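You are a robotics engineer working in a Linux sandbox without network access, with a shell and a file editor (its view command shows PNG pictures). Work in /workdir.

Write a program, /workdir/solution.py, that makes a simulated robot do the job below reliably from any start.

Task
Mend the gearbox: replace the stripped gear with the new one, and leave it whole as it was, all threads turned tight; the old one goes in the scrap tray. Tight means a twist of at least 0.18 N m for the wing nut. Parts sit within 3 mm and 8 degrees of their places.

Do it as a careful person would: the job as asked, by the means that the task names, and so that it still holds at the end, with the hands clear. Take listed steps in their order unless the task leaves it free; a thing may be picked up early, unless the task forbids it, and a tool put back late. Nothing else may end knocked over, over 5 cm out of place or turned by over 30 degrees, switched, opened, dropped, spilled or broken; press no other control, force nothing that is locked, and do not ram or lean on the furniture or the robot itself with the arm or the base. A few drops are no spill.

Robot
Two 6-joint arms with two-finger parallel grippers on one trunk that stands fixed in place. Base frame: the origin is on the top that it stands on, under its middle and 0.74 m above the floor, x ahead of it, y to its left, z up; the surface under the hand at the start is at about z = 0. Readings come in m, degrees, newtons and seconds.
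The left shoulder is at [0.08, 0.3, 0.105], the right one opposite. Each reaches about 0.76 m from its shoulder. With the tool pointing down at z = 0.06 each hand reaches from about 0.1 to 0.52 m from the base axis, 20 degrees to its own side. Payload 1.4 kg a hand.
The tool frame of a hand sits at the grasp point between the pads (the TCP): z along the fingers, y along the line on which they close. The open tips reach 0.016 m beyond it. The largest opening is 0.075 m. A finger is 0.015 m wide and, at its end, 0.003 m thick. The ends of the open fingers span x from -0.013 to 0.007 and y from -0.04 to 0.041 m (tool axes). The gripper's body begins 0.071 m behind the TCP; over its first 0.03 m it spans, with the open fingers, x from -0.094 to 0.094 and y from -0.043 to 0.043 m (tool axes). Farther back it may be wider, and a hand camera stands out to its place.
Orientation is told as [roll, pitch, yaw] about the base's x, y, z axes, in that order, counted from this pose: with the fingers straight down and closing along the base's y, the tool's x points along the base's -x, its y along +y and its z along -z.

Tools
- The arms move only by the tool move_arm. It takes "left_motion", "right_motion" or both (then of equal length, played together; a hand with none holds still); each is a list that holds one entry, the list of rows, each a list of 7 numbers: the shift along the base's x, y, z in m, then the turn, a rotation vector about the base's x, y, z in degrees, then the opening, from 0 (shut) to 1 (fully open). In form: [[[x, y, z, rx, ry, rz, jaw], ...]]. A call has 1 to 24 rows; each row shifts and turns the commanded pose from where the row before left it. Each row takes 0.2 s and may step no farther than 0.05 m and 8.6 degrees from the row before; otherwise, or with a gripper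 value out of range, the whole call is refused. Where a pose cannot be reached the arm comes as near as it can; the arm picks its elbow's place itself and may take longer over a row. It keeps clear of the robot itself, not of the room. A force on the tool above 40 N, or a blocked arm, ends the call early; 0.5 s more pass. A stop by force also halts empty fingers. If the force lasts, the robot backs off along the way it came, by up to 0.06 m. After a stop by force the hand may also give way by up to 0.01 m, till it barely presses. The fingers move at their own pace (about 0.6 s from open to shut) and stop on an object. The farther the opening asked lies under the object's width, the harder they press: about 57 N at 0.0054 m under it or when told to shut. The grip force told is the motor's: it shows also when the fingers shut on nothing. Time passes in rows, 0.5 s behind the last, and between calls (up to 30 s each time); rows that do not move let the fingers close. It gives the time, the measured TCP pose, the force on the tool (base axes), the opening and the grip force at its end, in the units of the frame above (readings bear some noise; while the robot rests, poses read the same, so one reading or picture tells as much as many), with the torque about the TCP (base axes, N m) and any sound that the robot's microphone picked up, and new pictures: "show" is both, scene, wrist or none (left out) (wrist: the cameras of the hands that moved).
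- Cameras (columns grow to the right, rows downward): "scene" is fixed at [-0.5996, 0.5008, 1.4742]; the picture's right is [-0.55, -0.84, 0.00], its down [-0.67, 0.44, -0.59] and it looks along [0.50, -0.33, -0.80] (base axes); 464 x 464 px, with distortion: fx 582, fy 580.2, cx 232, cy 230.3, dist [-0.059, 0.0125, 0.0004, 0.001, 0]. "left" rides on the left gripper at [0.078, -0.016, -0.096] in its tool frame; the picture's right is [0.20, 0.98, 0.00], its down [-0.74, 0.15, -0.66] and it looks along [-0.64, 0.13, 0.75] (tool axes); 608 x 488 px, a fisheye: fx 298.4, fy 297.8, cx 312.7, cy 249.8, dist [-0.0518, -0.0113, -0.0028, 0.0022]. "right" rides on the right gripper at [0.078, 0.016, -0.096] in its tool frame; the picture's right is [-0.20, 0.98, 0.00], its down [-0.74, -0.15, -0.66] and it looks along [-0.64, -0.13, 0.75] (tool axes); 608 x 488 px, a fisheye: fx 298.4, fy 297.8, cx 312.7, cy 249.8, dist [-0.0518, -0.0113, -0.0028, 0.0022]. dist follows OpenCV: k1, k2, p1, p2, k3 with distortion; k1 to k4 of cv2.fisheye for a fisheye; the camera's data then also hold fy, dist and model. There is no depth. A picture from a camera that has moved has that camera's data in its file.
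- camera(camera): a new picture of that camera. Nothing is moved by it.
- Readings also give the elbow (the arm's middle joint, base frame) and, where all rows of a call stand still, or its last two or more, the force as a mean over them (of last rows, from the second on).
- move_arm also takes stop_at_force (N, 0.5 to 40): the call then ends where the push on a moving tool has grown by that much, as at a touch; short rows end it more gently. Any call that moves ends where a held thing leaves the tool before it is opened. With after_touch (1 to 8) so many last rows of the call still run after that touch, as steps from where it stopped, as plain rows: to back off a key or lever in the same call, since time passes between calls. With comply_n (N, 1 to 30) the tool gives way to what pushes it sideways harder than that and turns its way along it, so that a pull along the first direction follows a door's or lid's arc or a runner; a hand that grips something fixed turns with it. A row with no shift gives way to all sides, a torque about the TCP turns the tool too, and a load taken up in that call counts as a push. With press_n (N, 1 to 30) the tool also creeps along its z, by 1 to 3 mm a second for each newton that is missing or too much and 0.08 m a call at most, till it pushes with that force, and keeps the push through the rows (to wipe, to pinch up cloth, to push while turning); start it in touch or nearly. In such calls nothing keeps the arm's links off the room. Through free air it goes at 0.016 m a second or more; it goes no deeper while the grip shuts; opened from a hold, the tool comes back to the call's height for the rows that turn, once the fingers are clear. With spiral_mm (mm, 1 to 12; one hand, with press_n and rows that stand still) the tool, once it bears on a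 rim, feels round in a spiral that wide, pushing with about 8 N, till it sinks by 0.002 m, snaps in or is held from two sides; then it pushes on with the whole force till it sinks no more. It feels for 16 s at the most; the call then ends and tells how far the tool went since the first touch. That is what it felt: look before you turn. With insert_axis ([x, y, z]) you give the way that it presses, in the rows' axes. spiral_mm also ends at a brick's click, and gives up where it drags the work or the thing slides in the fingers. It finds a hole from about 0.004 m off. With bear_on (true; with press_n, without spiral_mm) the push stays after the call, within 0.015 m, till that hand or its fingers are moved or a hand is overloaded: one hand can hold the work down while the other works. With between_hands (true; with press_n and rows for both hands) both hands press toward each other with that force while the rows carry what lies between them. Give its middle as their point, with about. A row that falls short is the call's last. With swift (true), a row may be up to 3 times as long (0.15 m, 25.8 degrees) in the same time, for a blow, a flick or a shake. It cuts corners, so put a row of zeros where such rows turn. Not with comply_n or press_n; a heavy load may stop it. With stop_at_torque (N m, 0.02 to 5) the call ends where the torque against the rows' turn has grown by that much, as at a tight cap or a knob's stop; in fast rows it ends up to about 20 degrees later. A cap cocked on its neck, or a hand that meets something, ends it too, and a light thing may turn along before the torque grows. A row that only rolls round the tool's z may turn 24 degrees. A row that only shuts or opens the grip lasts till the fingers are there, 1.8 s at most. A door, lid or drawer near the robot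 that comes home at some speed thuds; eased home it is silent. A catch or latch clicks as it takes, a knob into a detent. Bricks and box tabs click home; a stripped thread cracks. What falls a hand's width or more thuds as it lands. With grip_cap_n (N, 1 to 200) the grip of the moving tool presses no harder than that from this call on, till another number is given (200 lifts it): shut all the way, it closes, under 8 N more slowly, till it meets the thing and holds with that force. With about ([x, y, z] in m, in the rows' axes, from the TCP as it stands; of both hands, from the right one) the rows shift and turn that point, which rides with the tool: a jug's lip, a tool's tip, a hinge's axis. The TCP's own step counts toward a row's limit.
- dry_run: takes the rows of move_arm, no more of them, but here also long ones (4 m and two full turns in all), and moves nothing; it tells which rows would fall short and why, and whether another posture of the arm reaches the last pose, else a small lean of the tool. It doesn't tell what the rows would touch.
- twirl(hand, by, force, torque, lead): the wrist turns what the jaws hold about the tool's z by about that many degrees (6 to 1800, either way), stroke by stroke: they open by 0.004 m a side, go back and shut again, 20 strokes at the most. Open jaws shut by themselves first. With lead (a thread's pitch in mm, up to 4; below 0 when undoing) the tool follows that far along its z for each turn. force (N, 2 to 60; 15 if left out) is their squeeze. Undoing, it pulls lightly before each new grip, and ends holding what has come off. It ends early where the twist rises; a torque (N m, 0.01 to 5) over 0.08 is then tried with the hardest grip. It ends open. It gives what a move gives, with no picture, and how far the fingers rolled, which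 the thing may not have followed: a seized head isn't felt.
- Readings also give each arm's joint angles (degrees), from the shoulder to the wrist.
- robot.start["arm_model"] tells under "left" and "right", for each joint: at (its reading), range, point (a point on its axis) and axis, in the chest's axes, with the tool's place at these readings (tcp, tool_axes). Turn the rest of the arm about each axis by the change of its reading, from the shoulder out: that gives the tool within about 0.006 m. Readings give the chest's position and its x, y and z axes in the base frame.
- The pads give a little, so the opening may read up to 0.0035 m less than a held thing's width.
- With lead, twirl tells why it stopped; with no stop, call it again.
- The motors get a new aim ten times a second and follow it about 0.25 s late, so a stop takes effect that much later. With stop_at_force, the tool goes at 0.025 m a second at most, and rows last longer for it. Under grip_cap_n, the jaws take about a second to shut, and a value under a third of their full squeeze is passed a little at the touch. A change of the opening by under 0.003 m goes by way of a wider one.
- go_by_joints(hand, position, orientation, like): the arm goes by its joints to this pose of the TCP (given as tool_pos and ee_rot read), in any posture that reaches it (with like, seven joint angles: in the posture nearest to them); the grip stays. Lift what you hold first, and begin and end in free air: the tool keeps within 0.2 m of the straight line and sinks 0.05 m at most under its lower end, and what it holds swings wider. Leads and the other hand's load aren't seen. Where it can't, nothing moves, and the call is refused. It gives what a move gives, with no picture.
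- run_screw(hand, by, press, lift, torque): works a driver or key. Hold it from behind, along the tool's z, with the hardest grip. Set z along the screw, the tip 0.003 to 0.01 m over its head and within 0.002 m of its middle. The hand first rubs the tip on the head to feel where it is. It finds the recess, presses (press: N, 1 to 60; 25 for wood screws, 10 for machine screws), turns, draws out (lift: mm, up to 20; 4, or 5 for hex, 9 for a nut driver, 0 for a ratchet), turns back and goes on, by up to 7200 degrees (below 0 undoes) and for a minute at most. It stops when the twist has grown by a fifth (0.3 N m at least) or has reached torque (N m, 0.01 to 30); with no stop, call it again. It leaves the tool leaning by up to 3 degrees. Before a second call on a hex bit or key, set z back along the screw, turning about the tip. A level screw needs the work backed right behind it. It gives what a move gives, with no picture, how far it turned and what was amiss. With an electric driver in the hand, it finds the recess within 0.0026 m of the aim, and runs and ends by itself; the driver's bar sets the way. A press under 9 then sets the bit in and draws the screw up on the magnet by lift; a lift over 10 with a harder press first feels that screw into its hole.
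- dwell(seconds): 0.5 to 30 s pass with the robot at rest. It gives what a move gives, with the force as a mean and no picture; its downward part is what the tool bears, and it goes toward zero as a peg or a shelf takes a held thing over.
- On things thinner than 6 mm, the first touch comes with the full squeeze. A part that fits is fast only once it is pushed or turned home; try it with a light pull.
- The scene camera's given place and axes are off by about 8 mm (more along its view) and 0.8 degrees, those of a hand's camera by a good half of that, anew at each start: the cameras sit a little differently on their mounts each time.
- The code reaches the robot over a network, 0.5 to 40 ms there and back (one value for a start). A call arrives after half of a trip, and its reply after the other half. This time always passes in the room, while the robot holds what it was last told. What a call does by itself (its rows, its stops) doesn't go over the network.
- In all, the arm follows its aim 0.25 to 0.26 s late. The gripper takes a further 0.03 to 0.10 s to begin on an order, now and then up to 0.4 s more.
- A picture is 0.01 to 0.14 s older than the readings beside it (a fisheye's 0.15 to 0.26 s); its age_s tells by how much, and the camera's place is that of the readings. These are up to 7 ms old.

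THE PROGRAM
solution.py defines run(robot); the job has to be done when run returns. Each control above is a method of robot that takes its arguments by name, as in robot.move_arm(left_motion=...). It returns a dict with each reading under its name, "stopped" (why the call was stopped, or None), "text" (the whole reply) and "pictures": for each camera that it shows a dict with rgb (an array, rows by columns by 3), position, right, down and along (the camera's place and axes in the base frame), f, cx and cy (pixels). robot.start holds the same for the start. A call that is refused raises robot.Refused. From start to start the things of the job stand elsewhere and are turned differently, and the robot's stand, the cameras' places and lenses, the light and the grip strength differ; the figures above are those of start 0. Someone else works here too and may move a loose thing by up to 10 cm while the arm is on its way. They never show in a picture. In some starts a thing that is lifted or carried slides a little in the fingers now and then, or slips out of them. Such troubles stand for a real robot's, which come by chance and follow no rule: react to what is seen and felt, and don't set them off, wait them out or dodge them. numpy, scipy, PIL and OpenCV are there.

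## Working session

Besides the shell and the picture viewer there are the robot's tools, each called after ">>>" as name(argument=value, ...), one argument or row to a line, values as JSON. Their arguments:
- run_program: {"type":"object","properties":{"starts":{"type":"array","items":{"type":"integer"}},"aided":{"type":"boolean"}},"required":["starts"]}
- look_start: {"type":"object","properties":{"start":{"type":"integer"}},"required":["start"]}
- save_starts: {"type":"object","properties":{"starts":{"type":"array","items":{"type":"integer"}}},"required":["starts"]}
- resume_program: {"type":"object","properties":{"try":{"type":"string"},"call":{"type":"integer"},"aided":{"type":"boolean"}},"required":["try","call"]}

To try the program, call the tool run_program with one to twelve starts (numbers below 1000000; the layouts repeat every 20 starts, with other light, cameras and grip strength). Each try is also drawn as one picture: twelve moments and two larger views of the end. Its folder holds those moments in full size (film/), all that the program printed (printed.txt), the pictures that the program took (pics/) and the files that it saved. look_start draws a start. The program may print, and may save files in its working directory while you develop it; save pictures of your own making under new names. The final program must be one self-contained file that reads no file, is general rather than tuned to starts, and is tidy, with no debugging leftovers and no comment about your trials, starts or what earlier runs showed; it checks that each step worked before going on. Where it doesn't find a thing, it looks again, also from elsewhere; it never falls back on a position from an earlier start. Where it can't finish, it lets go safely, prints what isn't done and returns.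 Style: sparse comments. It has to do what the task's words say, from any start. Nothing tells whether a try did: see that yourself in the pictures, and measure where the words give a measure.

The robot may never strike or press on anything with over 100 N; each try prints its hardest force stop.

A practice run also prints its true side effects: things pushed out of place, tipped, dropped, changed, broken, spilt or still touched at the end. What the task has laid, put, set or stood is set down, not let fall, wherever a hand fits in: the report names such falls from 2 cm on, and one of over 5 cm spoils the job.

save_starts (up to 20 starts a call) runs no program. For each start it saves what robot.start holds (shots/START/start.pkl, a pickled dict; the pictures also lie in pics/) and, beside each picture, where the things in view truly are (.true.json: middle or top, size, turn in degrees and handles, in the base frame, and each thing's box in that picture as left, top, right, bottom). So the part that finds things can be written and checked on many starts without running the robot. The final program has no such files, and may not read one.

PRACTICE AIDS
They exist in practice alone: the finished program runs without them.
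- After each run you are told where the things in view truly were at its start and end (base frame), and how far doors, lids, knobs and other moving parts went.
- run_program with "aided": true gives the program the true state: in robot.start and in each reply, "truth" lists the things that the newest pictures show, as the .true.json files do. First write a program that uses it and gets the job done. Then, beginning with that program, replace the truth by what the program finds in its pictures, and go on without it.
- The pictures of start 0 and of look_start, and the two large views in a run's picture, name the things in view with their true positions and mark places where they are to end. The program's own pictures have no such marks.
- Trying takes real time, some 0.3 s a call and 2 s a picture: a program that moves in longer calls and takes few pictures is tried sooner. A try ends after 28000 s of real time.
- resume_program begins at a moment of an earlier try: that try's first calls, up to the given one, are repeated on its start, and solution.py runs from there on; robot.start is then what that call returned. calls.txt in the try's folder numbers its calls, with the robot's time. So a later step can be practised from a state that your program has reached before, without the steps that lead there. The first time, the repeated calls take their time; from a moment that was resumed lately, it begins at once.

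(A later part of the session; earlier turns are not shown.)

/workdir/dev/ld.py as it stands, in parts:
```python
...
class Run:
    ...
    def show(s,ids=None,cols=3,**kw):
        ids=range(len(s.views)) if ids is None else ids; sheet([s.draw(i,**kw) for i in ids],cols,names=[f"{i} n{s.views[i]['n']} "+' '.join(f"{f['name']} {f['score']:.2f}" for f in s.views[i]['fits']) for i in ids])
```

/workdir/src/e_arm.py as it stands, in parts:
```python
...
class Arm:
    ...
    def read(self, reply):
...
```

```bash
cd /workdir; python - <<'E'
exec(open('/workdir/dev/ld.py').read())
R=Run('017_start4')
print(len(R.views))
R.show([0,1,3,4,5,6],cols=3,fits=False,sc=.8)
E
```

```text
35
```

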